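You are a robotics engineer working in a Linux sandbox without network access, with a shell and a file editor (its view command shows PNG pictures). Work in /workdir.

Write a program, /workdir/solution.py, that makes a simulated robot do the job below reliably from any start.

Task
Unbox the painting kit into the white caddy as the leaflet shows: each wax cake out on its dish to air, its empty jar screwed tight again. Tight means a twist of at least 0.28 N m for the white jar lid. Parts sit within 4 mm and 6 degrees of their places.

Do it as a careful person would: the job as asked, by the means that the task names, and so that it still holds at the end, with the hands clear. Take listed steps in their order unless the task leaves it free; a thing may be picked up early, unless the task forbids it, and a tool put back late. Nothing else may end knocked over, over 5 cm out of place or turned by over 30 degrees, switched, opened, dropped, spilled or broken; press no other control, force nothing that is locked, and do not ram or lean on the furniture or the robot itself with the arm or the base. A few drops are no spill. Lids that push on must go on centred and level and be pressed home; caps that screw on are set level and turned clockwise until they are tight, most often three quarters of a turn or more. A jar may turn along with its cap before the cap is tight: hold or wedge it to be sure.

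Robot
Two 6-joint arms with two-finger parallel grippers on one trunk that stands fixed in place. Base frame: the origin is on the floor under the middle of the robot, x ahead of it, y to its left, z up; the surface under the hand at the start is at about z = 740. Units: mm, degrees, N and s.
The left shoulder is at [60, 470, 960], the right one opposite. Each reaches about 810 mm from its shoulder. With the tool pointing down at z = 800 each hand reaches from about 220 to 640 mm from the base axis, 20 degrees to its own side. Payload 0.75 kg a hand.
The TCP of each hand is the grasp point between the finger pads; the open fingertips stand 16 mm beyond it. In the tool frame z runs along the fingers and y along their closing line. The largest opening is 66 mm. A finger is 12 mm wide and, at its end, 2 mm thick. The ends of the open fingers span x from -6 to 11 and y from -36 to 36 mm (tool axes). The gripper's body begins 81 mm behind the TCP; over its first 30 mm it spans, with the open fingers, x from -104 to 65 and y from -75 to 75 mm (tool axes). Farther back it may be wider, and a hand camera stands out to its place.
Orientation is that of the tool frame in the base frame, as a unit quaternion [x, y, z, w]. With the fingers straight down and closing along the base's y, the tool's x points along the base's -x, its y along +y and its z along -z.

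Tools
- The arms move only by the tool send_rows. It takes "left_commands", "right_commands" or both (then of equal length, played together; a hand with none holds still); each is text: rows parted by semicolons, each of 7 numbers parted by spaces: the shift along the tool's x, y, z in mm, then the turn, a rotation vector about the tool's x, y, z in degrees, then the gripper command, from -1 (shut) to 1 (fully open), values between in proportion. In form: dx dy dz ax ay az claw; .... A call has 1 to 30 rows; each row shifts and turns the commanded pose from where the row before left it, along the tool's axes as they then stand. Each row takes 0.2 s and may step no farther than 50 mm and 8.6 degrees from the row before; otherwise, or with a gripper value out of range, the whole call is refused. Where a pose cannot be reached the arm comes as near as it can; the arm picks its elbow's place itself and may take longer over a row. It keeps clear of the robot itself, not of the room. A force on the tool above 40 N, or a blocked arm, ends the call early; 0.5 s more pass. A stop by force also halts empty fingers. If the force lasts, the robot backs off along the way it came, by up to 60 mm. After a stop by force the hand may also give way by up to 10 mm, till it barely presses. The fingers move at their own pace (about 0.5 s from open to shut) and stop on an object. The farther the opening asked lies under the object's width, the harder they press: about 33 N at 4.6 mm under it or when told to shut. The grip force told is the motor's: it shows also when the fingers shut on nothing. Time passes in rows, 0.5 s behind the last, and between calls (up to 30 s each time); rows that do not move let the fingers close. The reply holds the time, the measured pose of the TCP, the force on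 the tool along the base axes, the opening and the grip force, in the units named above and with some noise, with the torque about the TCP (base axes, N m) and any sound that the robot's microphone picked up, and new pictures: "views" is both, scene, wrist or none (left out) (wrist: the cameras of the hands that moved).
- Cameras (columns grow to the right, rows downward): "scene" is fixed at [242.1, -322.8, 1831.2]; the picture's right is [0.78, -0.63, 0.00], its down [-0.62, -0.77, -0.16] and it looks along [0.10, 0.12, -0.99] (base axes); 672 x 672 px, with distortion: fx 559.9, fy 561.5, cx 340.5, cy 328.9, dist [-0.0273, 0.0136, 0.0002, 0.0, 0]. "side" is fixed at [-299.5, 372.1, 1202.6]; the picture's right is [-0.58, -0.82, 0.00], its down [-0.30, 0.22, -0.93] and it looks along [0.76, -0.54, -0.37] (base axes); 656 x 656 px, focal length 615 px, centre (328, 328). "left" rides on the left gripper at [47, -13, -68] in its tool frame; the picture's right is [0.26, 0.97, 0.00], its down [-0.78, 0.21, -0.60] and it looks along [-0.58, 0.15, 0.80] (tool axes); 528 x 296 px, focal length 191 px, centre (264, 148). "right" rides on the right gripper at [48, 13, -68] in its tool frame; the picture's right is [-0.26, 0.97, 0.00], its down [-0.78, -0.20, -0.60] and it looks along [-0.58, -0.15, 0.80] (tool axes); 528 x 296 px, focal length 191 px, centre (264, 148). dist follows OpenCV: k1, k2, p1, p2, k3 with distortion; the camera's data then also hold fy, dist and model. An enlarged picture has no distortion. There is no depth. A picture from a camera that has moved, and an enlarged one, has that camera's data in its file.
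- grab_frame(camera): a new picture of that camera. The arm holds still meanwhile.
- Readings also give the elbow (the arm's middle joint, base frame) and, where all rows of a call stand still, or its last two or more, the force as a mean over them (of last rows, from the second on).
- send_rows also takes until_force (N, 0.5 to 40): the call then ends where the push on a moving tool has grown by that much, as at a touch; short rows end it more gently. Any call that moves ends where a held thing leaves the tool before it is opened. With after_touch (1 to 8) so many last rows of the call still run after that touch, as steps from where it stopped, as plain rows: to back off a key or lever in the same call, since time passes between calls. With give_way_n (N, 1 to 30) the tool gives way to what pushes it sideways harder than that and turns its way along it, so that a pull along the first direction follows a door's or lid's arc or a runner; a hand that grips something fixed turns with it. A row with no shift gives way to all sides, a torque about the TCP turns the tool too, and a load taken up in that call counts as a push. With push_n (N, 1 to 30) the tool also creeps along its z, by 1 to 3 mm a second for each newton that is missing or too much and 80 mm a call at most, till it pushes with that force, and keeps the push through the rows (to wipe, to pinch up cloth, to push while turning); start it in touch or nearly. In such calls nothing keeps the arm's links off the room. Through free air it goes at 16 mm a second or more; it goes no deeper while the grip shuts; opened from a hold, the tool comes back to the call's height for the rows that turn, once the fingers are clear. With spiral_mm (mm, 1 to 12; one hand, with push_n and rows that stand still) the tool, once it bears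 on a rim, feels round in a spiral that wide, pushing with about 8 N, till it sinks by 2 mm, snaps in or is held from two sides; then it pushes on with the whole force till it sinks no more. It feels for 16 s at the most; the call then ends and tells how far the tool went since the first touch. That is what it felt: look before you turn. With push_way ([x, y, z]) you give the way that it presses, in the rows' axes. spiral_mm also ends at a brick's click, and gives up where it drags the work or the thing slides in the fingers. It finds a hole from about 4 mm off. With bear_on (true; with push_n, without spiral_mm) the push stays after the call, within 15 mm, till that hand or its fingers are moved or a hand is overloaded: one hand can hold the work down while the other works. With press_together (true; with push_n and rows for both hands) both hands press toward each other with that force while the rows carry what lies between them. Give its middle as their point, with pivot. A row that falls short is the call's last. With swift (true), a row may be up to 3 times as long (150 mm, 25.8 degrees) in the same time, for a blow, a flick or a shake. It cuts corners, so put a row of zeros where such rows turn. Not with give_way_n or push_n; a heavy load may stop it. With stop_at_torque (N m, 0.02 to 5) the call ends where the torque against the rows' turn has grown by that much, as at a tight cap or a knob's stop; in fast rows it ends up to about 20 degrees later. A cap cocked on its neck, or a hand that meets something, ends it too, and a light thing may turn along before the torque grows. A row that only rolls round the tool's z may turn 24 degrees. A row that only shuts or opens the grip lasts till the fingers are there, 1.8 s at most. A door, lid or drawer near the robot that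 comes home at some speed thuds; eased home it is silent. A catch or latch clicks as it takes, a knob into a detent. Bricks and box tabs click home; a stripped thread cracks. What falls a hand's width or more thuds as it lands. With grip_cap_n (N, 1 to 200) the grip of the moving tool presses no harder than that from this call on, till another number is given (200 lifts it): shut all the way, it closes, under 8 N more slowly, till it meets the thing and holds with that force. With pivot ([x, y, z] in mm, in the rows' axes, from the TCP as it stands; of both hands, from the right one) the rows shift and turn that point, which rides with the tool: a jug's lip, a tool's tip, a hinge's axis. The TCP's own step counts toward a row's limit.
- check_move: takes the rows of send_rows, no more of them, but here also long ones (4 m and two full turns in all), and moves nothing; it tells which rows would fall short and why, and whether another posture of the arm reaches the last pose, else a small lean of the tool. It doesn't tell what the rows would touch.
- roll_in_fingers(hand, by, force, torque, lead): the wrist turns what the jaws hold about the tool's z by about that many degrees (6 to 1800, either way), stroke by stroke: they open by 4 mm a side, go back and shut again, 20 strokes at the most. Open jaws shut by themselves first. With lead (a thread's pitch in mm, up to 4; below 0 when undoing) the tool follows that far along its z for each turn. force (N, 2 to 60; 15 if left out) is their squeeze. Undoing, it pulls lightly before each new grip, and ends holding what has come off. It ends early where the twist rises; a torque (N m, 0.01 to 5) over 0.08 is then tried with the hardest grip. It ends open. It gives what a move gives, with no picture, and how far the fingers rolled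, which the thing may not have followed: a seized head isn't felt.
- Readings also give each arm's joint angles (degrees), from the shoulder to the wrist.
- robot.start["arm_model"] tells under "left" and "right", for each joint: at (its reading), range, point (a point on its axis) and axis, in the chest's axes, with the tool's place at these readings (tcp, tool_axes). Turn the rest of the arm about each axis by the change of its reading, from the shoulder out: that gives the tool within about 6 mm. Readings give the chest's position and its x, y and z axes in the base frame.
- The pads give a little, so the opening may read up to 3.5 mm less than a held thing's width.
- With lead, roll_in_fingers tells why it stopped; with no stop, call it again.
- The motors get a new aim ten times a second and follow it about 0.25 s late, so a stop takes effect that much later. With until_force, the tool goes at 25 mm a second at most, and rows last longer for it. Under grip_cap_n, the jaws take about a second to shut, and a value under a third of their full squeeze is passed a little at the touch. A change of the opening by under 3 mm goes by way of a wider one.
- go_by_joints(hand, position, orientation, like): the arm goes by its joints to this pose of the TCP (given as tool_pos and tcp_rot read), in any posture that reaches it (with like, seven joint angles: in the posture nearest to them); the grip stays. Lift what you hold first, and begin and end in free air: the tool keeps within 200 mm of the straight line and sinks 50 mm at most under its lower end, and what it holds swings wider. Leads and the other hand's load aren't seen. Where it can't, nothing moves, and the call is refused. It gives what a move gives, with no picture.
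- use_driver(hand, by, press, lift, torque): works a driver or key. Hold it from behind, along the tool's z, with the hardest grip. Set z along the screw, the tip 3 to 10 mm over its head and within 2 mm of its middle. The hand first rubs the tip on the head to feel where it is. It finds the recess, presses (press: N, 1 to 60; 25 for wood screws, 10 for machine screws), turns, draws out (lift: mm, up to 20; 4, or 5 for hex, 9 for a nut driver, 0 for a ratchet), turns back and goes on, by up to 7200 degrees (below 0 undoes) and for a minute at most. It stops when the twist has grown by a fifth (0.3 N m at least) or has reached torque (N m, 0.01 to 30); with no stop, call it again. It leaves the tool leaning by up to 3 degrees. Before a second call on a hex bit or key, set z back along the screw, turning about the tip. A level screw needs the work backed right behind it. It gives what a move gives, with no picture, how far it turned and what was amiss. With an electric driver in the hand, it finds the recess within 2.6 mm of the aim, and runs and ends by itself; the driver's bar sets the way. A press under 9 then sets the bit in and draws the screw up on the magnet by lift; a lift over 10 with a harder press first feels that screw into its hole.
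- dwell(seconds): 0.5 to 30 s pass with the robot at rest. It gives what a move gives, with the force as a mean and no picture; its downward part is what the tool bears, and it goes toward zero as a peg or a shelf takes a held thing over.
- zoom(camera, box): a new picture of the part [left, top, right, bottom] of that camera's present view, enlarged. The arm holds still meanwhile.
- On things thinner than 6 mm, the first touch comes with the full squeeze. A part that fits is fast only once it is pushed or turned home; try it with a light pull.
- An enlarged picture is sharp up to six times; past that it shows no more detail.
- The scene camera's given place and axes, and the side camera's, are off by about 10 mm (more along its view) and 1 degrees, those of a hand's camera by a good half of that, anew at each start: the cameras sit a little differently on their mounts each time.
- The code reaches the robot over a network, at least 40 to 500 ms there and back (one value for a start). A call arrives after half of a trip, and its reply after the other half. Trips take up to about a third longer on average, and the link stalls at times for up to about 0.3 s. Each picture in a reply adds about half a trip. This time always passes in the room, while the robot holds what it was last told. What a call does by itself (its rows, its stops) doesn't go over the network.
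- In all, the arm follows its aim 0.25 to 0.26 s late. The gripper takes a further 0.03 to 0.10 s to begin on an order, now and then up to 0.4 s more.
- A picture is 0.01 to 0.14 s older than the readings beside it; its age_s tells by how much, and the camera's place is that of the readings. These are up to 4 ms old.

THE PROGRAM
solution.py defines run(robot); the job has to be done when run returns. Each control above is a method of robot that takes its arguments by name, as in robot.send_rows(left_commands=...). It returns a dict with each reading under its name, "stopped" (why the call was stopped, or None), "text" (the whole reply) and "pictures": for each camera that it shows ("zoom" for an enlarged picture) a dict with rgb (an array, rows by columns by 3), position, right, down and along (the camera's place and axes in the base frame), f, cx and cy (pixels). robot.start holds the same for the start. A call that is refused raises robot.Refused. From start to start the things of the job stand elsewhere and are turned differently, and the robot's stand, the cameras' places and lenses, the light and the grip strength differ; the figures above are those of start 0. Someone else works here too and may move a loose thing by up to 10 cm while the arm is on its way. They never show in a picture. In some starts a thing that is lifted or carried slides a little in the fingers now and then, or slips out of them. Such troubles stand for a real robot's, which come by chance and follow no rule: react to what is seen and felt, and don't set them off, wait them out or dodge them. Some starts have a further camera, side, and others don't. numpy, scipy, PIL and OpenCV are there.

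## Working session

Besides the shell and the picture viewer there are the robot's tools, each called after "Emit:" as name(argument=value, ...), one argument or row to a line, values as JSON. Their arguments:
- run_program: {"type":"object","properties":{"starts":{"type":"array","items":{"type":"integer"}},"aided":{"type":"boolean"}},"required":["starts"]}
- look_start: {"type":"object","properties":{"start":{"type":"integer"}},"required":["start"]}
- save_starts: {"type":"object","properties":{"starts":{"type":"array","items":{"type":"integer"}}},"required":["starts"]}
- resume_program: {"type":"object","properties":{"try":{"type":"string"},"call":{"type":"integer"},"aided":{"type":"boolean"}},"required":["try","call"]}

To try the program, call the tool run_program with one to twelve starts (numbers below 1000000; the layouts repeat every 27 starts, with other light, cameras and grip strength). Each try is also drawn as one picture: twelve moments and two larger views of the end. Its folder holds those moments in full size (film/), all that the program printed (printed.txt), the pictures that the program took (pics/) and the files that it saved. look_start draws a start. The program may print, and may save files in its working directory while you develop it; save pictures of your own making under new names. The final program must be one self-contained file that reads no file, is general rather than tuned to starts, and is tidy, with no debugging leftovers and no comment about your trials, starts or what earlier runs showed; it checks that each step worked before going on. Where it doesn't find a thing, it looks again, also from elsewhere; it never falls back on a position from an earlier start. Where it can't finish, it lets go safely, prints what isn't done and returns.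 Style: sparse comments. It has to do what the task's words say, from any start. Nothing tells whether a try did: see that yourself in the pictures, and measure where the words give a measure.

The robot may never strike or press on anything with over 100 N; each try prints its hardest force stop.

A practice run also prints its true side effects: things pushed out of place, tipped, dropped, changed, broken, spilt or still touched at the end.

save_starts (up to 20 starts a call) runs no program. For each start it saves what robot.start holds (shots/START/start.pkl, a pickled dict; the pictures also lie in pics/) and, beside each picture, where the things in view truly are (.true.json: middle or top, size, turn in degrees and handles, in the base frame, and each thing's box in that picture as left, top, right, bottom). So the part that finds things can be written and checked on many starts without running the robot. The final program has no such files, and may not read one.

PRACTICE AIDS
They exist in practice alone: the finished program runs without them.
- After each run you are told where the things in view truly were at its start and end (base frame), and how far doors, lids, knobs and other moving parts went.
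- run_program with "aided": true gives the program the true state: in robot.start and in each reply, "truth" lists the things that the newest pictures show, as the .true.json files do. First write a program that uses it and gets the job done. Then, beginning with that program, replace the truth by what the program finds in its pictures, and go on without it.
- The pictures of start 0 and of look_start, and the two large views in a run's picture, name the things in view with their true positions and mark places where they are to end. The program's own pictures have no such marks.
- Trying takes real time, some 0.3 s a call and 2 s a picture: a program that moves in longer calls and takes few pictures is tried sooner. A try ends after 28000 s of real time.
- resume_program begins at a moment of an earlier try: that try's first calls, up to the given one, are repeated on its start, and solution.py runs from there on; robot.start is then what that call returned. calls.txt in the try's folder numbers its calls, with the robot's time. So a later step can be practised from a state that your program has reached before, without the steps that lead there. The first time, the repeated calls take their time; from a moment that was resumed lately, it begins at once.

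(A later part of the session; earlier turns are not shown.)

```bash
cd /workdir; diff tmp/solution_040.py solution.py
```

```text
613a614,627
> BESIDE, BEHIND = (inverse(1, Pose(p, about_z(turn) @ DOWN)) for p, turn in (((50, 200, 980), -90), ((-165, 245, 945), -135)))
> 
> 
> def parking(side, eye):
>     """The posture over the robot's stand in which an arm hides less of the table from a camera."""
>     table = np.mgrid[240:700:15, -560:400:15, DECK:DECK + 1].reshape(3, -1).T
> 
>     def hidden(q):
>         forearm = np.linspace(*chain(side, q)[1:3], 4)
>         return sum((box(*np.c_[p - 45, p + 45]) for p in forearm), Solids()).hides(table, eye).sum()
> 
>     return BEHIND if hidden(BEHIND) + 50 < hidden(BESIDE) else BESIDE
> 
> 
670a685
>         self.parked = parking(self.side, rig.robot.start["pictures"]["scene"]["position"])
1170c1185,1186
<         self.pose, self.level, self.placed, self.surprises, self.doubted = None, True, False, 0, False
---
>         self.pose, self.level, self.placed = None, True, False
>         self.surprises, self.doubted, self.faint = 0, False, False
1813c1829
<         thing.pose, thing.level = sighting.pose, sighting.level
---
>         thing.pose, thing.level, thing.faint = sighting.pose, sighting.level, False
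1963c1979,1981
<                         self.note(thing, found[thing.name].pop(0))
---
>                         sighting = found[thing.name].pop(0)
>                         self.note(thing, sighting)
>                         thing.faint = sighting.quality < 0.65
2005,2008d2022
< def parked(arm):
<     return inverse(arm.side, Pose((50, 200 * arm.side, 980), about_z(-90 * arm.side) @ DOWN))
< 
< 
2019a2034,2038
>         # The hand is drawn in before it swings past the mast at the back of the stand.
>         for goal in (BESIDE, q) if (arm.q[0] > 100) != (q[0] > 100) else (q,):
>             self.swing_to(arm, goal)
> 
>     def swing_to(self, arm, q):
2038c2057
<                 self.travel(arm, parked(arm))
---
>                 self.travel(arm, arm.parked)
2042c2061
<                 self.travel(arm, parked(arm))
---
>                 self.travel(arm, arm.parked)
2093a2113
>         thing.faint = False
2122a2143
>         self.check_load(arm)
2205a2227,2230
>     def check_load(self, arm):
>         if arm.load and not self.still_holds(arm):
>             raise Trouble("the %s slipped out of the fingers" % arm.load.name)
> 
2210,2211c2235
<         if not self.still_holds(arm):
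<             raise Trouble("the %s slipped out of the fingers" % thing.name)
---
>         self.check_load(arm)
2585c2609
<             hands.travel(holder, parked(holder))
---
>             hands.travel(holder, holder.parked)
2590c2614
<                     hands.travel(turner, parked(turner))
---
>                     hands.travel(turner, turner.parked)
2639c2663
<         hands.travel(holder, parked(holder))
---
>         hands.travel(holder, holder.parked)
2646c2670
<         if norm(turner.q - parked(turner)) > 10:
---
>         if norm(turner.q - turner.parked) > 10:
2649c2673
<             self.hands.travel(turner, parked(turner))
---
>             self.hands.travel(turner, turner.parked)
2672,2673c2696,2698
<         if not any(self.rig.follow({arm: joint_line(arm, parked(arm)) for arm in arms}) for _ in range(2)):
<             raise Trouble("the arms could not clear the view")
---
>         for goals in dict.fromkeys(arms, BESIDE), {arm: BEHIND for arm in arms if arm.parked is BEHIND}:
>             if goals and not any(self.rig.follow({arm: joint_line(arm, q) for arm, q in goals.items()}) for _ in range(2)):
>                 raise Trouble("the arms could not clear the view")
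2686a2712,2713
>         if self.rig.stops > 12:
>             raise Defeat("the arms are stopped again and again")
2739a2767,2774
>     def account_for(self, thing):
>         """Makes sure of a part that shows faintly or not at all, so that the hand doesn't come upon it unawares."""
>         for _ in range(2):
>             if thing.pose is not None and thing.faint and not thing.placed:
>                 self.attempt(self.hands.inspect, thing)
>         if thing.pose is None and thing not in self.sought and not isinstance(thing, Cake):
>             self.find(thing)
> 
2744,2745c2779,2780
<                 if other.pose is None and other not in self.sought and other is not thing and not isinstance(other, Cake):
<                     self.find(other)
---
>                 if other is not thing:
>                     self.account_for(other)
```

```bash
cd /workdir; cp solution.py tmp/solution_043.py; rm -rf tmp/src_043; cp -r src tmp/src_043
```

```text
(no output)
```

Emit:
run_program(
  starts=[198,1000,271,272,273,274,279,282],
)

```text
start 198: the program ran to its end; ended at 903 s after 468 calls; force stops 0; side effects: none; picture: runs/043_start198/film.png
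truly, at the start (base frame, mm): wax jar middle [335.0, 183.0, 773.0], turned -135.0 degrees; pink wax cake middle [317.0, 274.0, 758.0], turned -90.0 degrees; lilac sorting tray middle [369.0, 275.0, 761.0], turned -77.0 degrees; pink placing pen middle [377.0, -283.0, 778.0], turned 90.0 degrees; pink drill tube middle [585.0, -315.0, 767.0], turned 41.0 degrees; wax jar middle [575.0, 247.0, 758.0], turned -71.0 degrees; blue wax cake middle [307.0, 181.0, 758.0], turned -91.0 degrees; lilac sorting tray middle [480.0, 227.0, 761.0], turned -90.0 degrees; blue placing pen middle [377.0, -393.0, 778.0], turned 90.0 degrees; blue drill tube middle [569.0, -429.0, 767.0], turned 149.0 degrees; guarded tweezers middle [377.0, -337.0, 774.0], turned 90.0 degrees; white jar lid middle [346.0, 180.0, 775.0], turned -135.0 degrees; white jar lid middle [578.0, 247.0, 769.0], turned -71.0 degrees; white desk caddy middle [420.0, -55.0, 775.0], turned -90.0 degrees; purple kit carton middle [395.0, 227.0, 759.0], turned -90.0 degrees; unboxing project board middle [395.0, -55.0, 744.0], turned -90.0 degrees
truly, at the end (base frame, mm): wax jar middle [360.0, -161.0, 771.0], turned 132.0 degrees; pink wax cake middle [359.0, -20.0, 766.0], turned -10.0 degrees; lilac sorting tray middle [420.0, -118.0, 768.0], turned -90.0 degrees; pink placing pen middle [485.0, -3.0, 817.0], turned -103.0 degrees; pink drill tube middle [485.0, 49.0, 803.0], turned -22.0 degrees; wax jar middle [360.0, 50.0, 771.0], turned -160.0 degrees; blue wax cake middle [358.0, -91.0, 766.0], turned 122.0 degrees; lilac sorting tray middle [419.0, 7.0, 768.0], turned -90.0 degrees; blue placing pen middle [485.0, -107.0, 817.0], turned -139.0 degrees; blue drill tube middle [485.0, -161.0, 803.0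], turned 64.0 degrees; guarded tweezers middle [485.0, -55.0, 817.0], turned -90.0 degrees; white jar lid middle [360.0, -161.0, 782.0], turned 132.0 degrees; white jar lid middle [360.0, 50.0, 782.0], turned -160.0 degrees; purple kit carton middle [395.0, 227.0, 759.0], turned -90.0 degrees
All parts are in the caddy, and both lids are tight.

start 1000: the program ran to its end; ended at 655 s after 437 calls; force stops 0; side effects: none; picture: runs/043_start1000/film.png
truly, at the start (base frame, mm): wax jar middle [289.0, 363.0, 758.0], turned 166.0 degrees; pink wax cake middle [315.0, 275.0, 758.0], turned -90.0 degrees; lilac sorting tray middle [400.0, 227.0, 761.0], turned -90.0 degrees; pink placing pen middle [377.0, -283.0, 778.0], turned 90.0 degrees; pink drill tube middle [261.0, -146.0, 776.0], turned -9.0 degrees; wax jar middle [320.0, 230.0, 767.0], turned 66.0 degrees; blue wax cake middle [315.0, 179.0, 758.0], turned -90.0 degrees; lilac sorting tray middle [480.0, 227.0, 761.0], turned -90.0 degrees; blue placing pen middle [377.0, -393.0, 778.0], turned 90.0 degrees; blue drill tube middle [552.0, -431.0, 776.0], turned -156.0 degrees; guarded tweezers middle [377.0, -337.0, 774.0], turned 90.0 degrees; white jar lid middle [289.0, 366.0, 769.0], turned 166.0 degrees; white jar lid middle [320.0, 230.0, 778.0], turned 66.0 degrees; white desk caddy middle [420.0, -55.0, 775.0], turned -90.0 degrees; unboxing project board middle [395.0, -55.0, 744.0], turned -90.0 degrees; purple kit carton middle [395.0, 227.0, 759.0], turned -90.0 degrees
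truly, at the end (base frame, mm): wax jar middle [359.0, -160.0, 771.0], turned 19.0 degrees; pink wax cake middle [359.0, -20.0, 766.0], turned 147.0 degrees; lilac sorting tray middle [419.0, -118.0, 768.0], turned 90.0 degrees; pink placing pen middle [484.0, -3.0, 817.0], turned -107.0 degrees; pink drill tube middle [484.0, 50.0, 803.0], turned 99.0 degrees; wax jar middle [359.0, 50.0, 771.0], turned -58.0 degrees; blue wax cake middle [359.0, -92.0, 766.0], turned 105.0 degrees; lilac sorting tray middle [420.0, 6.0, 768.0], turned 90.0 degrees; blue placing pen middle [485.0, -106.0, 817.0], turned -134.0 degrees; blue drill tube middle [485.0, -161.0, 803.0], turned 55.0 degrees; guarded tweezers middle [484.0, -56.0, 817.0], turned -90.0 degrees; white jar lid middle [359.0, -160.0, 782.0], turned 19.0 degrees; white jar lid middle [359.0, 50.0, 782.0], turned -58.0 degrees; upturned carton top middle [395.0, -338.0, 763.0], turned -90.0 degrees; unboxing project board middle [395.0, -55.0, 744.0], turned -90.0 degrees
All parts are in the caddy, and both lids are tight.

start 271: the program ran to its end; ended at 679 s after 404 calls; force stops 0; side effects: none; picture: runs/043_start271/film.png
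truly, at the start (base frame, mm): wax jar middle [289.0, 363.0, 758.0], turned 166.0 degrees; pink wax cake middle [315.0, 275.0, 758.0], turned -90.0 degrees; lilac sorting tray middle [400.0, 227.0, 761.0], turned -90.0 degrees; pink placing pen middle [377.0, -283.0, 778.0], turned 90.0 degrees; pink drill tube middle [261.0, -146.0, 776.0], turned -9.0 degrees; wax jar middle [320.0, 230.0, 767.0], turned 66.0 degrees; blue wax cake middle [315.0, 179.0, 758.0], turned -90.0 degrees; lilac sorting tray middle [480.0, 227.0, 761.0], turned -90.0 degrees; blue placing pen middle [377.0, -393.0, 778.0], turned 90.0 degrees; blue drill tube middle [552.0, -431.0, 776.0], turned -156.0 degrees; guarded tweezers middle [377.0, -337.0, 774.0], turned 90.0 degrees; white jar lid middle [289.0, 366.0, 769.0], turned 166.0 degrees; white jar lid middle [320.0, 230.0, 778.0], turned 66.0 degrees; white desk caddy middle [420.0, -55.0, 775.0], turned -90.0 degrees; unboxing project board middle [395.0, -55.0, 744.0], turned -90.0 degrees; upturned carton top middle [395.0, -337.0, 763.0], turned -90.0 degrees
truly, at the end (base frame, mm): wax jar middle [358.0, -159.0, 771.0], turned 26.0 degrees; pink wax cake middle [359.0, -19.0, 766.0], turned 141.0 degrees; lilac sorting tray middle [418.0, 8.0, 768.0], turned 90.0 degrees; pink placing pen middle [485.0, -3.0, 817.0], turned -104.0 degrees; pink drill tube middle [485.0, 50.0, 803.0], turned 101.0 degrees; wax jar middle [359.0, 50.0, 771.0], turned -163.0 degrees; blue wax cake middle [358.0, -91.0, 766.0], turned 138.0 degrees; lilac sorting tray middle [419.0, -116.0, 768.0], turned 90.0 degrees; blue placing pen middle [485.0, -107.0, 817.0], turned -134.0 degrees; blue drill tube middle [485.0, -160.0, 803.0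], turned 35.0 degrees; guarded tweezers middle [486.0, -55.0, 817.0], turned -90.0 degrees; white jar lid middle [358.0, -159.0, 782.0], turned 26.0 degrees; white jar lid middle [359.0, 50.0, 782.0], turned -163.0 degrees; purple kit carton middle [395.0, 227.0, 759.0], turned -90.0 degrees; upturned carton top middle [395.0, -337.0, 763.0], turned -90.0 degrees; unboxing project board middle [395.0, -55.0, 744.0], turned -90.0 degrees
All parts are in the caddy, and both lids are tight.

start 272: the program ran to its end; ended at 1076 s after 736 calls; force stops 0; side effects: none; picture: runs/043_start272/film.png
truly, at the start (base frame, mm): wax jar middle [321.0, 178.0, 767.0], turned 61.0 degrees; pink wax cake middle [315.0, 275.0, 758.0], turned -90.0 degrees; lilac sorting tray middle [415.0, 168.0, 761.0], turned 90.0 degrees; pink placing pen middle [377.0, -283.0, 778.0], turned 90.0 degrees; pink drill tube middle [545.0, -215.0, 776.0], turned 161.0 degrees; wax jar middle [291.0, 36.0, 763.0], turned -109.0 degrees; blue wax cake middle [320.0, 178.0, 762.0], turned -18.0 degrees; lilac sorting tray middle [492.0, 243.0, 761.0], turned 78.0 degrees; blue placing pen middle [377.0, -393.0, 778.0], turned 90.0 degrees; blue drill tube middle [569.0, -342.0, 767.0], turned -141.0 degrees; guarded tweezers middle [377.0, -337.0, 774.0], turned 90.0 degrees; white jar lid middle [321.0, 178.0, 778.0], turned 61.0 degrees; white jar lid middle [291.0, 36.0, 774.0], turned -109.0 degrees; purple kit carton middle [395.0, 227.0, 759.0], turned -90.0 degrees; white desk caddy middle [420.0, -55.0, 775.0], turned -90.0 degrees; unboxing project board middle [395.0, -55.0, 744.0], turned -90.0 degrees
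truly, at the end (base frame, mm): wax jar middle [359.0, -160.0, 771.0], turned 17.0 degrees; pink wax cake middle [359.0, -19.0, 766.0], turned 55.0 degrees; lilac sorting tray middle [419.0, -116.0, 768.0], turned 90.0 degrees; pink placing pen middle [485.0, -3.0, 817.0], turned -114.0 degrees; pink drill tube middle [485.0, 51.0, 803.0], turned 136.0 degrees; wax jar middle [359.0, 50.0, 771.0], turned -103.0 degrees; blue wax cake middle [358.0, -90.0, 766.0], turned -123.0 degrees; lilac sorting tray middle [418.0, 8.0, 768.0], turned 90.0 degrees; blue placing pen middle [485.0, -108.0, 817.0], turned -137.0 degrees; blue drill tube middle [486.0, -160.0, 803.0], turned 91.0 degrees; guarded tweezers middle [485.0, -54.0, 817.0], turned -90.0 degrees; white jar lid middle [359.0, -160.0, 782.0], turned -24.0 degrees; white jar lid middle [359.0, 50.0, 782.0], turned -103.0 degrees; purple kit carton middle [395.0, 227.0, 759.0], turned -90.0 degrees; upturned carton top middle [395.0, -337.0, 763.0], turned -90.0 degrees; unboxing project board middle [395.0, -55.0, 744.0], turned -90.0 degrees
Trying again: the jar does not open
All parts are in the caddy, and both lids are tight.

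start 273: the program ran to its end; ended at 728 s after 410 calls; force stops 0; side effects: none; picture: runs/043_start273/film.png
truly, at the start (base frame, mm): wax jar middle [290.0, 34.0, 763.0], turned 143.0 degrees; pink wax cake middle [316.0, 276.0, 758.0], turned -95.0 degrees; lilac sorting tray middle [401.0, 227.0, 761.0], turned -90.0 degrees; pink placing pen middle [377.0, -282.0, 778.0], turned 90.0 degrees; pink drill tube middle [553.0, -431.0, 776.0], turned 84.0 degrees; wax jar middle [340.0, 254.0, 773.0], turned -126.0 degrees; blue wax cake middle [315.0, 179.0, 758.0], turned -90.0 degrees; lilac sorting tray middle [480.0, 227.0, 761.0], turned -90.0 degrees; blue placing pen middle [377.0, -392.0, 778.0], turned 90.0 degrees; blue drill tube middle [383.0, -429.0, 780.0], turned -61.0 degrees; guarded tweezers middle [377.0, -337.0, 774.0], turned 90.0 degrees; white jar lid middle [290.0, 34.0, 774.0], turned 143.0 degrees; white jar lid middle [344.0, 244.0, 775.0], turned -126.0 degrees; upturned carton top middle [395.0, -337.0, 763.0], turned -90.0 degrees; white desk caddy middle [420.0, -55.0, 775.0], turned -90.0 degrees; purple kit carton middle [395.0, 227.0, 759.0], turned -90.0 degrees
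truly, at the end (base frame, mm): wax jar middle [359.0, -161.0, 771.0], turned -66.0 degrees; pink wax cake middle [359.0, -19.0, 766.0], turned 103.0 degrees; lilac sorting tray middle [418.0, -117.0, 768.0], turned 90.0 degrees; pink placing pen middle [485.0, -3.0, 817.0], turned -116.0 degrees; pink drill tube middle [486.0, 50.0, 803.0], turned -111.0 degrees; wax jar middle [359.0, 51.0, 771.0], turned -163.0 degrees; blue wax cake middle [359.0, -92.0, 766.0], turned 53.0 degrees; lilac sorting tray middle [418.0, 7.0, 768.0], turned -90.0 degrees; blue placing pen middle [485.0, -107.0, 817.0], turned -128.0 degrees; blue drill tube middle [485.0, -160.0, 803.0], turned 102.0 degrees; guarded tweezers middle [485.0, -54.0, 817.0], turned -92.0 degrees; white jar lid middle [359.0, -161.0, 782.0], turned -66.0 degrees; white jar lid middle [359.0, 51.0, 782.0], turned -163.0 degrees; purple kit carton middle [395.0, 227.0, 759.0], turned -90.0 degrees
All parts are in the caddy, and both lids are tight.

start 274: the program ran to its end; ended at 657 s after 429 calls; force stops 0; side effects: none; picture: runs/043_start274/film.png
truly, at the start (base frame, mm): wax jar middle [385.0, 310.0, 759.0], turned -109.0 degrees; pink wax cake middle [366.0, 223.0, 758.0], turned -91.0 degrees; lilac sorting tray middle [395.0, 215.0, 768.0], turned -136.0 degrees; pink placing pen middle [427.0, -332.0, 778.0], turned 90.0 degrees; pink drill tube middle [526.0, -380.0, 780.0], turned 55.0 degrees; wax jar middle [312.0, -47.0, 763.0], turned -47.0 degrees; blue wax cake middle [365.0, 129.0, 758.0], turned -90.0 degrees; lilac sorting tray middle [530.0, 177.0, 761.0], turned -90.0 degrees; blue placing pen middle [427.0, -442.0, 778.0], turned 90.0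 degrees; blue drill tube middle [453.0, -295.0, 780.0], turned -112.0 degrees; guarded tweezers middle [427.0, -387.0, 774.0], turned 90.0 degrees; white jar lid middle [385.0, 313.0, 769.0], turned -109.0 degrees; white jar lid middle [312.0, -47.0, 774.0], turned -47.0 degrees; purple kit carton middle [445.0, 177.0, 759.0], turned -90.0 degrees; unboxing project board middle [445.0, -105.0, 744.0], turned -90.0 degrees; white desk caddy middle [470.0, -105.0, 775.0], turned -90.0 degrees
truly, at the end (base frame, mm): wax jar middle [409.0, 0.0, 771.0], turned 132.0 degrees; pink wax cake middle [409.0, -69.0, 766.0], turned 2.0 degrees; lilac sorting tray middle [470.0, -166.0, 768.0], turned -90.0 degrees; pink placing pen middle [535.0, -53.0, 817.0], turned -102.0 degrees; pink drill tube middle [534.0, 0.0, 803.0], turned 22.0 degrees; wax jar middle [408.0, -210.0, 771.0], turned 116.0 degrees; blue wax cake middle [408.0, -142.0, 766.0], turned -22.0 degrees; lilac sorting tray middle [468.0, -43.0, 768.0], turned -90.0 degrees; blue placing pen middle [535.0, -157.0, 817.0], turned -120.0 degrees; blue drill tube middle [534.0, -210.0, 803.0], turned 103.0 degrees; guarded tweezers middle [534.0, -105.0, 817.0], turned -90.0 degrees; white jar lid middle [409.0, 0.0, 782.0], turned 132.0 degrees; white jar lid middle [408.0, -210.0, 782.0], turned 116.0 degrees
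Trying again: the jar is not where it was thought to be
Trying again: the jar is in its place already
All parts are in the caddy, and both lids are tight.

start 279: the program ran to its end; ended at 843 s after 442 calls; force stops 0; side effects: none; picture: runs/043_start279/film.png
truly, at the start (base frame, mm): wax jar middle [335.0, 183.0, 773.0], turned -135.0 degrees; pink wax cake middle [317.0, 274.0, 758.0], turned -90.0 degrees; lilac sorting tray middle [369.0, 275.0, 761.0], turned -77.0 degrees; pink placing pen middle [377.0, -283.0, 778.0], turned 90.0 degrees; pink drill tube middle [585.0, -315.0, 767.0], turned 41.0 degrees; wax jar middle [575.0, 247.0, 758.0], turned -71.0 degrees; blue wax cake middle [307.0, 181.0, 758.0], turned -91.0 degrees; lilac sorting tray middle [480.0, 227.0, 761.0], turned -90.0 degrees; blue placing pen middle [377.0, -393.0, 778.0], turned 90.0 degrees; blue drill tube middle [569.0, -429.0, 767.0], turned 149.0 degrees; guarded tweezers middle [377.0, -337.0, 774.0], turned 90.0 degrees; white jar lid middle [346.0, 180.0, 775.0], turned -135.0 degrees; white jar lid middle [578.0, 247.0, 769.0], turned -71.0 degrees; purple kit carton middle [395.0, 227.0, 759.0], turned -90.0 degrees; white desk caddy middle [420.0, -55.0, 775.0], turned -90.0 degrees; unboxing project board middle [395.0, -55.0, 744.0], turned -90.0 degrees
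truly, at the end (base frame, mm): wax jar middle [360.0, -160.0, 771.0], turned 143.0 degrees; pink wax cake middle [360.0, -19.0, 766.0], turned 63.0 degrees; lilac sorting tray middle [419.0, -116.0, 768.0], turned 90.0 degrees; pink placing pen middle [485.0, -3.0, 817.0], turned -100.0 degrees; pink drill tube middle [485.0, 49.0, 803.0], turned -9.0 degrees; wax jar middle [358.0, 50.0, 771.0], turned -41.0 degrees; blue wax cake middle [358.0, -92.0, 766.0], turned -149.0 degrees; lilac sorting tray middle [418.0, 8.0, 768.0], turned 90.0 degrees; blue placing pen middle [485.0, -107.0, 817.0], turned -127.0 degrees; blue drill tube middle [485.0, -161.0, 803.0], turned 71.0 degrees; guarded tweezers middle [486.0, -55.0, 817.0], turned -90.0 degrees; white jar lid middle [360.0, -160.0, 782.0], turned 143.0 degrees; white jar lid middle [358.0, 50.0, 782.0], turned -41.0 degrees; purple kit carton middle [395.0, 227.0, 759.0], turned -90.0 degrees; upturned carton top middle [395.0, -338.0, 763.0], turned -90.0 degrees; unboxing project board middle [395.0, -55.0, 744.0], turned -90.0 degrees
All parts are in the caddy, and both lids are tight.

start 282: the program ran to its end; ended at 769 s after 495 calls; force stops 0; side effects: none; picture: runs/043_start282/film.png
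truly, at the start (base frame, mm): wax jar middle [667.0, 142.0, 760.0], turned 176.0 degrees; pink wax cake middle [414.0, 227.0, 758.0], turned -86.0 degrees; lilac sorting tray middle [500.0, 177.0, 761.0], turned -90.0 degrees; pink placing pen middle [477.0, -333.0, 778.0], turned 90.0 degrees; pink drill tube middle [390.0, -201.0, 776.0], turned 119.0 degrees; wax jar middle [419.0, 189.0, 773.0], turned -176.0 degrees; blue wax cake middle [415.0, 129.0, 758.0], turned -90.0 degrees; lilac sorting tray middle [580.0, 177.0, 761.0], turned -90.0 degrees; blue placing pen middle [477.0, -443.0, 778.0], turned 90.0 degrees; blue drill tube middle [388.0, -397.0, 780.0], turned -176.0 degrees; guarded tweezers middle [477.0, -387.0, 774.0], turned 90.0 degrees; white jar lid middle [671.0, 142.0, 770.0], turned 176.0 degrees; white jar lid middle [422.0, 178.0, 775.0], turned -176.0 degrees; purple kit carton middle [495.0, 177.0, 759.0], turned -90.0 degrees; unboxing project board middle [495.0, -105.0, 744.0], turned -90.0 degrees; white desk caddy middle [520.0, -105.0, 775.0], turned -90.0 degrees
truly, at the end (base frame, mm): wax jar middle [459.0, 1.0, 771.0], turned -164.0 degrees; pink wax cake middle [459.0, -68.0, 766.0], turned -53.0 degrees; lilac sorting tray middle [518.0, -168.0, 768.0], turned 90.0 degrees; pink placing pen middle [586.0, -52.0, 817.0], turned -121.0 degrees; pink drill tube middle [584.0, 0.0, 803.0], turned -139.0 degrees; wax jar middle [460.0, -209.0, 771.0], turned -86.0 degrees; blue wax cake middle [459.0, -142.0, 766.0], turned -29.0 degrees; lilac sorting tray middle [518.0, -43.0, 768.0], turned -90.0 degrees; blue placing pen middle [585.0, -157.0, 817.0], turned -107.0 degrees; blue drill tube middle [585.0, -209.0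, 803.0], turned -101.0 degrees; guarded tweezers middle [585.0, -105.0, 817.0], turned -90.0 degrees; white jar lid middle [459.0, 1.0, 782.0], turned -164.0 degrees; white jar lid middle [460.0, -209.0, 782.0], turned -86.0 degrees
All parts are in the caddy, and both lids are tight.
```

```bash
cd /workdir; ls runs/043_start272; cat runs/043_start272/printed.txt; cat runs/043_start274/printed.txt; wc runs/043_start272/calls.txt; head -5 runs/043_start272/calls.txt | cut -c1-300; cat src/l_jars.py
```

```text
calls.txt
film
film.png
pics
printed.txt
solution.py
Trying again: the jar does not open
All parts are in the caddy, and both lids are tight.
Trying again: the jar is not where it was thought to be
Trying again: the jar is in its place already
All parts are in the caddy, and both lids are tight.
  733  2932 15635 runs/043_start272/calls.txt
1 0.8 s go_by_joints
2 1.7 s go_by_joints
3 6.2 s send_rows
4 6.4 s grab_frame
5 7.6 s grab_frame


# ---------------------------------------------------------------- the jars' lids

TIGHT = 0.39
PITCH = 3.0
ON_GLASS = Pose((-PAD_X, 0, -TIP - 3.5))
AXIS_POINT = ON_GLASS.inv().p
MOUTH_POINT = AXIS_POINT + 12 * Z
FEELING = [r * flat(a) for r, step in ((0.0, 180), (1.2, 50), (2.2, 30), (3.2, 24)) for a in range(0, 360, step)]


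class Defeat(Exception):
    """The job cannot be finished."""


class Screwing:
    """One hand holds a jar by its lid, while the other takes the glass from below and turns it."""

    def __init__(self, hands, move):
        self.hands, self.move, self.stock, self.rig = hands, move, hands.stock, hands.rig
        self.jar, self.holder = move.thing, move.arm
        self.turner = next(arm for arm in self.rig.arms.values() if arm is not self.holder)

    def run(self):
        self.hands.make_known(self.turner)
        self.hands.pick(self.move)
        self.holder.grip(0, 200)
        self.holder.held_width = self.holder.width
        try:
            cake = self.cake_inside(self.meet())
            if cake:
                self.empty(cake)
            self.tighten()
        finally:
            self.withdraw()
        self.jar.tight = cake is None or cake.pose is not None
        if cake:
            self.hands.set_down(self.holder)
        else:
            self.hands.place(self.move)

    def fits(self, arm, q):
        if q is None or (q < Q_LOW + 8).any() or (q > Q_HIGH - 8).any() or abs(q[4]) < 18:
            return False
        return self.stock.planner.wrist_room(self.rig.from_base * chain(arm.side, q)[0]) > WRIST_ROOM

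    def postures(self):
        """Poses and joint angles at which the hands face each other, their fingers in line and the jar's mouth raised."""
        options = []
        for x, y, z, turn, spin in itertools.product((-137, -60), (0, 70), (1070, 1110), (-25, 0, 25), range(0, 360, 15)):
            middle = self.rig.site.poses["caddy"]((x, self.rig.from_base.p[1] + y * self.holder.side, z))
            pose = Pose(middle, about_z(90 * self.holder.side + turn) @ about_y(62) @ about_z(spin))
            lid = pose * self.holder.hold.inv()
            for flip in (0, 180):
                glass = aligned(self.jar, pose, ON_GLASS, lid * Pose(R=about_z(flip)))
                stops = (self.holder, lid), (self.turner, glass), (self.turner, glass * Pose(-Z * 80))
                qs = [arm.joints_for(tool, exact=False) for arm, tool in stops]
                if all(self.fits(arm, q) for (arm, _), q in zip(stops, qs)):
                    options.append((wrist_strain(qs[0]) + wrist_strain(qs[1]), len(options), lid, glass, qs[:2]))
        if not options:
            raise Trouble("the hands cannot meet at the jar")
        return min(options)[2:]

    def glass(self, back=0.0, like=None):
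        """The turning hand's pose on the glass, or so far behind it."""
        return aligned(self.jar, self.holder.pose * self.holder.hold, Pose(-Z * back) * ON_GLASS, like or self.turner.pose)

    def meet(self):
        """Brings the hands together, and gives a view of the jar from below."""
        hands, holder, turner = self.hands, self.holder, self.turner
        lid, glass, (q_lid, q_glass) = self.postures()
        hands.travel(holder, holder.joints_for(lid, q_lid))
        hands.check_hold(holder, 0.4)
        turner.opening = 56
        hands.travel(turner, turner.joints_for(self.glass(80, glass), q_glass))
        hands.move(turner, self.glass(30, glass))
        return turner.picture()

    def cake_inside(self, view):
        """The missing cake that shows through the glass, if any."""
        uv = view.project((self.holder.pose * self.holder.hold)(np.mgrid[-9:10:3, -9:10:3, -8:-7].reshape(3, -1).T))
        shares = {view.tint(t, uv).mean(): t for t in self.stock.things if isinstance(t, Cake) and t.pose is None}
        return shares[max(shares)] if shares and max(shares) > 0.35 else None

    def take_glass(self):
        turner = self.turner
        if turner.opening > 0:
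            if norm(self.glass().p - turner.pose.p) > 12:
                turner.settle(self.glass(22), (1.5, 2.0, 2.0), AXIS_POINT, 3)
                self.hands.move(turner, self.glass(), 5)
            turner.settle(self.glass(), (1.1, 1.2, 1.5), AXIS_POINT, 4)
        turner.grip(0, 200)
        if not 34.5 < turner.width < 40.5 or not self.hands.still_holds(self.holder):
            raise Trouble("the second hand missed the jar")

    def twist(self):
        """The torque between the hands, as the mean of what both arms read."""
        return (self.holder.torque - self.turner.torque) @ self.turner.told.R[:, 2] / 2

    def roll(self, by, step, pitch=0.0, start=None):
        """Turns the hand about the jar's axis."""
        turner, path, start = self.turner, [self.turner.q], start or self.turner.pose
        for turn in np.linspace(0, by, int(abs(by) / step) + 2)[1:]:
            path.append(turner.joints_for(along_thread(start, turn, pitch), path[-1]))
        turner.follow(path[1:], False)

    def screw_on(self, start):
        """Turns the glass on in short steps, till it binds or the wrist is at its end."""
        for turn in range(0, int(self.room(1)), 6):
            if self.twist() > 0.22:
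                return
            self.roll(6, 7, PITCH, along_thread(start, turn, PITCH))

    def room(self, way):
        """How many degrees the turning hand can still roll this way."""
        return 162 + way * self.turner.side * self.turner.q[5]

    def regrip(self, way):
        """Lets go of the glass, rolls back behind it as far as the wrist goes, and takes hold again."""
        turner = self.turner
        turner.grip(56)
        self.hands.move(turner, turner.pose * Pose(-Z * 28))
        self.hands.check_hold(self.holder, 0.4)
        self.roll(-way * self.room(-way), 7.5, start=self.glass(28))
        self.take_glass()

    def strain(self):
        """Twists in small steps; tells whether the twist reached its mark before the glass had turned much."""
        turner, first, readings = self.turner, self.turner.q[5], [0.0]
        while abs(turner.q[5] - first) < 14 and len(readings) < 30:
            step = 0.0 if readings[-1] > TIGHT else float(np.clip(8 * (TIGHT - readings[-1]), 0.7, 2.0))
            self.rig.send(turner.rows([turner.aim - np.eye(6)[5] * turner.side * step]))
            readings.append(self.twist())
            if min(readings[-2:]) > TIGHT - 0.04 and np.mean(readings[-2:]) > TIGHT:
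                return turner.width > 34.5
        return False

    def tighten(self):
        for _ in range(9):
            if self.room(1) < 30:
                self.regrip(1)
            else:
                self.take_glass()
            if self.strain():
                return
            self.screw_on(self.turner.pose)
            self.turner.grip(48)
        raise Trouble("the lid does not get tight")

    def gap(self):
        """How far the glass has been drawn from the lid."""
        return -((self.holder.pose * self.holder.hold).inv() * self.turner.pose)(AXIS_POINT)[2]

    def comes_off(self):
        """Pulls lightly at the glass; if the thread holds, the hand goes back."""
        turner, before, pose = self.turner, self.gap(), self.turner.pose
        turner.move(pose * Pose(-Z * 12), 3, free=False)
        if self.gap() > before + 3:
            return True
        turner.move(pose, 3, free=False)
        return False

    def unscrew(self):
        """Takes the glass off the lid; gives the turning hand's pose, seen from the other, at which the thread begins."""
        turner = self.turner
        self.roll(self.room(1), 7.5)
        self.take_glass()
        for _ in range(5):
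            gap = self.gap()
            self.roll(-20, 2.0)
            self.roll(-self.room(-1), 7, PITCH)
            if turner.width < 34.5:
                break
            seat = self.holder.pose.inv() * turner.pose * Pose(Z * (self.gap() - gap - 0.8))
            if self.comes_off():
                return seat
            self.regrip(-1)
        raise Trouble("the jar does not open")

    def pouring(self, spot, turn, spin, obstacles):
        """The cost and the joint angles of tipping the glass over a spot, as low as the hand allows."""
        turner, path, heights = self.turner, [self.turner.q], []
        shape = np.vstack([hand_shape(turner.side, 38)[0][::4], ON_GLASS.inv()(cylinder(20, -15, 13).skin(10))])
        way = about_z(heading(spot - self.rig.from_base(shoulder(turner.side))) + turn)
        for pitch in np.linspace(80, 145, 12):
            R = way @ about_y(pitch) @ about_z(spin)
            tool = Pose(spot - R @ MOUTH_POINT, R)
            points = tool(shape)
            height = spot[2] + 9 - points[:, 2].min()
            while obstacles.distance(points + Z * height).min() < 8:
                height += 5
            q = turner.joints_for(tool.shifted(Z * height), path[-1] * (1, 1, 1, 1, 1, bool(heights)), False)
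            if not self.fits(turner, q):
                return NEVER, None
            path.append(q)
            heights.append(height)
        if min(turner.true_pose(q).R[2, 2] for q in np.linspace(*path[:2], 9)) < 0.12:
            return NEVER, None
        return np.mean(heights[4:]) / 6 + np.mean([wrist_strain(q) for q in path]), path[1:]

    def way_to_pour(self):
        planner, cake = self.stock.planner, self.stock.things[0]
        obstacles = planner.obstacles(self.jar)
        spots = planner.free_spots(cake, obstacles, 0, True, 22)
        ways = [self.pouring(s.p - Z * cake.half, turn, spin, obstacles.near(s.p, 300))
                for s in spots for turn in (-50, -25, 25, 50) for spin in (0, 90, -90)]
        cost, path = min(ways, key=lambda w: w[0], default=(NEVER, None))
        if cost == NEVER:
            raise Trouble("there is no room to empty the jar")
        return path

    def pour(self, path):
        self.hands.travel(self.turner, path[0])
        self.turner.follow([q for a, b in zip(path, path[1:]) for q in np.linspace(a, b, 3)[1:]] + path[-1:] * 5, False)

    def empty(self, cake):
        """Opens the jar, tips the cake out at a free spot, and sets the glass back on its lid."""
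        hands, holder, turner = self.hands, self.holder, self.turner
        path = self.way_to_pour()
        seat = self.unscrew()
        q_lid, q_glass, axis, self.jar.pose = holder.q, turner.q, turner.pose.R[:, 2], None
        with hands.regardless():
            hands.move(turner, turner.pose.shifted(-35 * axis), 6)
            hands.move(holder, holder.pose.shifted(60 * axis))
            hands.travel(holder, holder.parked)
            for _ in range(2):
                if cake.pose is None:
                    self.pour(path)
                    hands.rise(turner, 70)
                    hands.travel(turner, turner.parked)
                    self.stock.survey()
        for lean in (0, 0), (0, 0), (0, 3), (0, -3), (3, 0), (-3, 0), (0, 0):
            with hands.regardless():
                return self.close(seat * Pose(MOUTH_POINT).nudged(vec(0, 0, 0, *lean, 0)) * Pose(-MOUTH_POINT), q_lid, q_glass)
        self.abandon()

    def engage(self, seat):
        """Guides the glass into its lid, feeling round on the rim with a light push; tells whether it reached the thread."""
        holder, turner, offsets = self.holder, self.turner, iter(FEELING)
        at_rest, offset, felt, inside = [holder.force], np.zeros(3), False, 0
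        for _ in range(70):
            miss, axis = turner.miss(holder.pose * seat * Pose(offset), MOUTH_POINT), turner.pose.R[:, 2]
            left = miss[:3] @ axis
            at_rest += [holder.force] * int(left > 8)
            push, off = (holder.force - np.mean(at_rest, 0)) @ axis, miss[:3] - left * axis
            inside = (inside + 1) * (left < 3.5)
            if left < 0.7 or inside > 4:
                return True
            advance = min(left + 0.5, 2.0) if inside or left > 8 else float(np.clip(0.45 * (2.2 - push), -0.8, 1.0))
            turner.creep(MOUTH_POINT, np.r_[(0.3 if inside else 0.8) * off + advance * axis, 0.4 * miss[3:]], (0.45, 0.45, 0.6))
            felt = felt or (left < 8 and push > 1.5)
            if felt and not inside:
                offset = next(offsets, None)
                if offset is None:
                    break
        return False

    def close(self, seat, q_lid, q_glass):
        """Sets the glass on its lid, and turns it till the thread holds."""
        hands, holder, turner = self.hands, self.holder, self.turner
        if norm(holder.q - q_lid) > 10:
            hands.travel(holder, q_lid)
        if norm(turner.q[:5] - q_glass[:5]) > 15:
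            hands.travel(turner, turner.joints_for(holder.pose * seat * Pose(-Z * 70), q_glass))
        hands.move(turner, holder.pose * seat * Pose(-Z * 18), 6)
        if not self.engage(seat):
            raise Trouble("the glass does not go into its lid")
        left = (turner.pose.inv() * holder.pose * seat).p[2]
        self.screw_on(turner.pose * Pose(Z * (left + 2.5)))
        if self.room(1) > 30 or self.comes_off():
            self.roll(-self.room(-1) - 8, 7, PITCH)
            raise Trouble("the lid's thread did not catch squarely")

    def abandon(self):
        """Lays the glass down, and leaves the other hand to do the same with the lid."""
        hands, holder, turner = self.hands, self.holder, self.turner
        holder.hold = holder.hold * Pose(Z * 19)
        hands.move(turner, turner.pose * Pose(-Z * 35), 6)
        hands.travel(holder, holder.parked)
        self.pour(self.way_to_pour())
        turner.grip(56)
        raise Defeat("the jar cannot be closed again")

    def withdraw(self):
        turner = self.turner
        if norm(turner.q - turner.parked) > 10:
            turner.grip(56)
            self.hands.move(turner, turner.pose * Pose(-Z * 75))
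            self.hands.travel(turner, turner.parked)


def along_thread(tool, turn, pitch):
    return tool * ON_GLASS.inv() * Pose(Z * pitch * turn / 360, about_z(turn)) * ON_GLASS


def wrist_strain(q):
    return norm(q[3:] / (60, 70, 110)) ** 2
```

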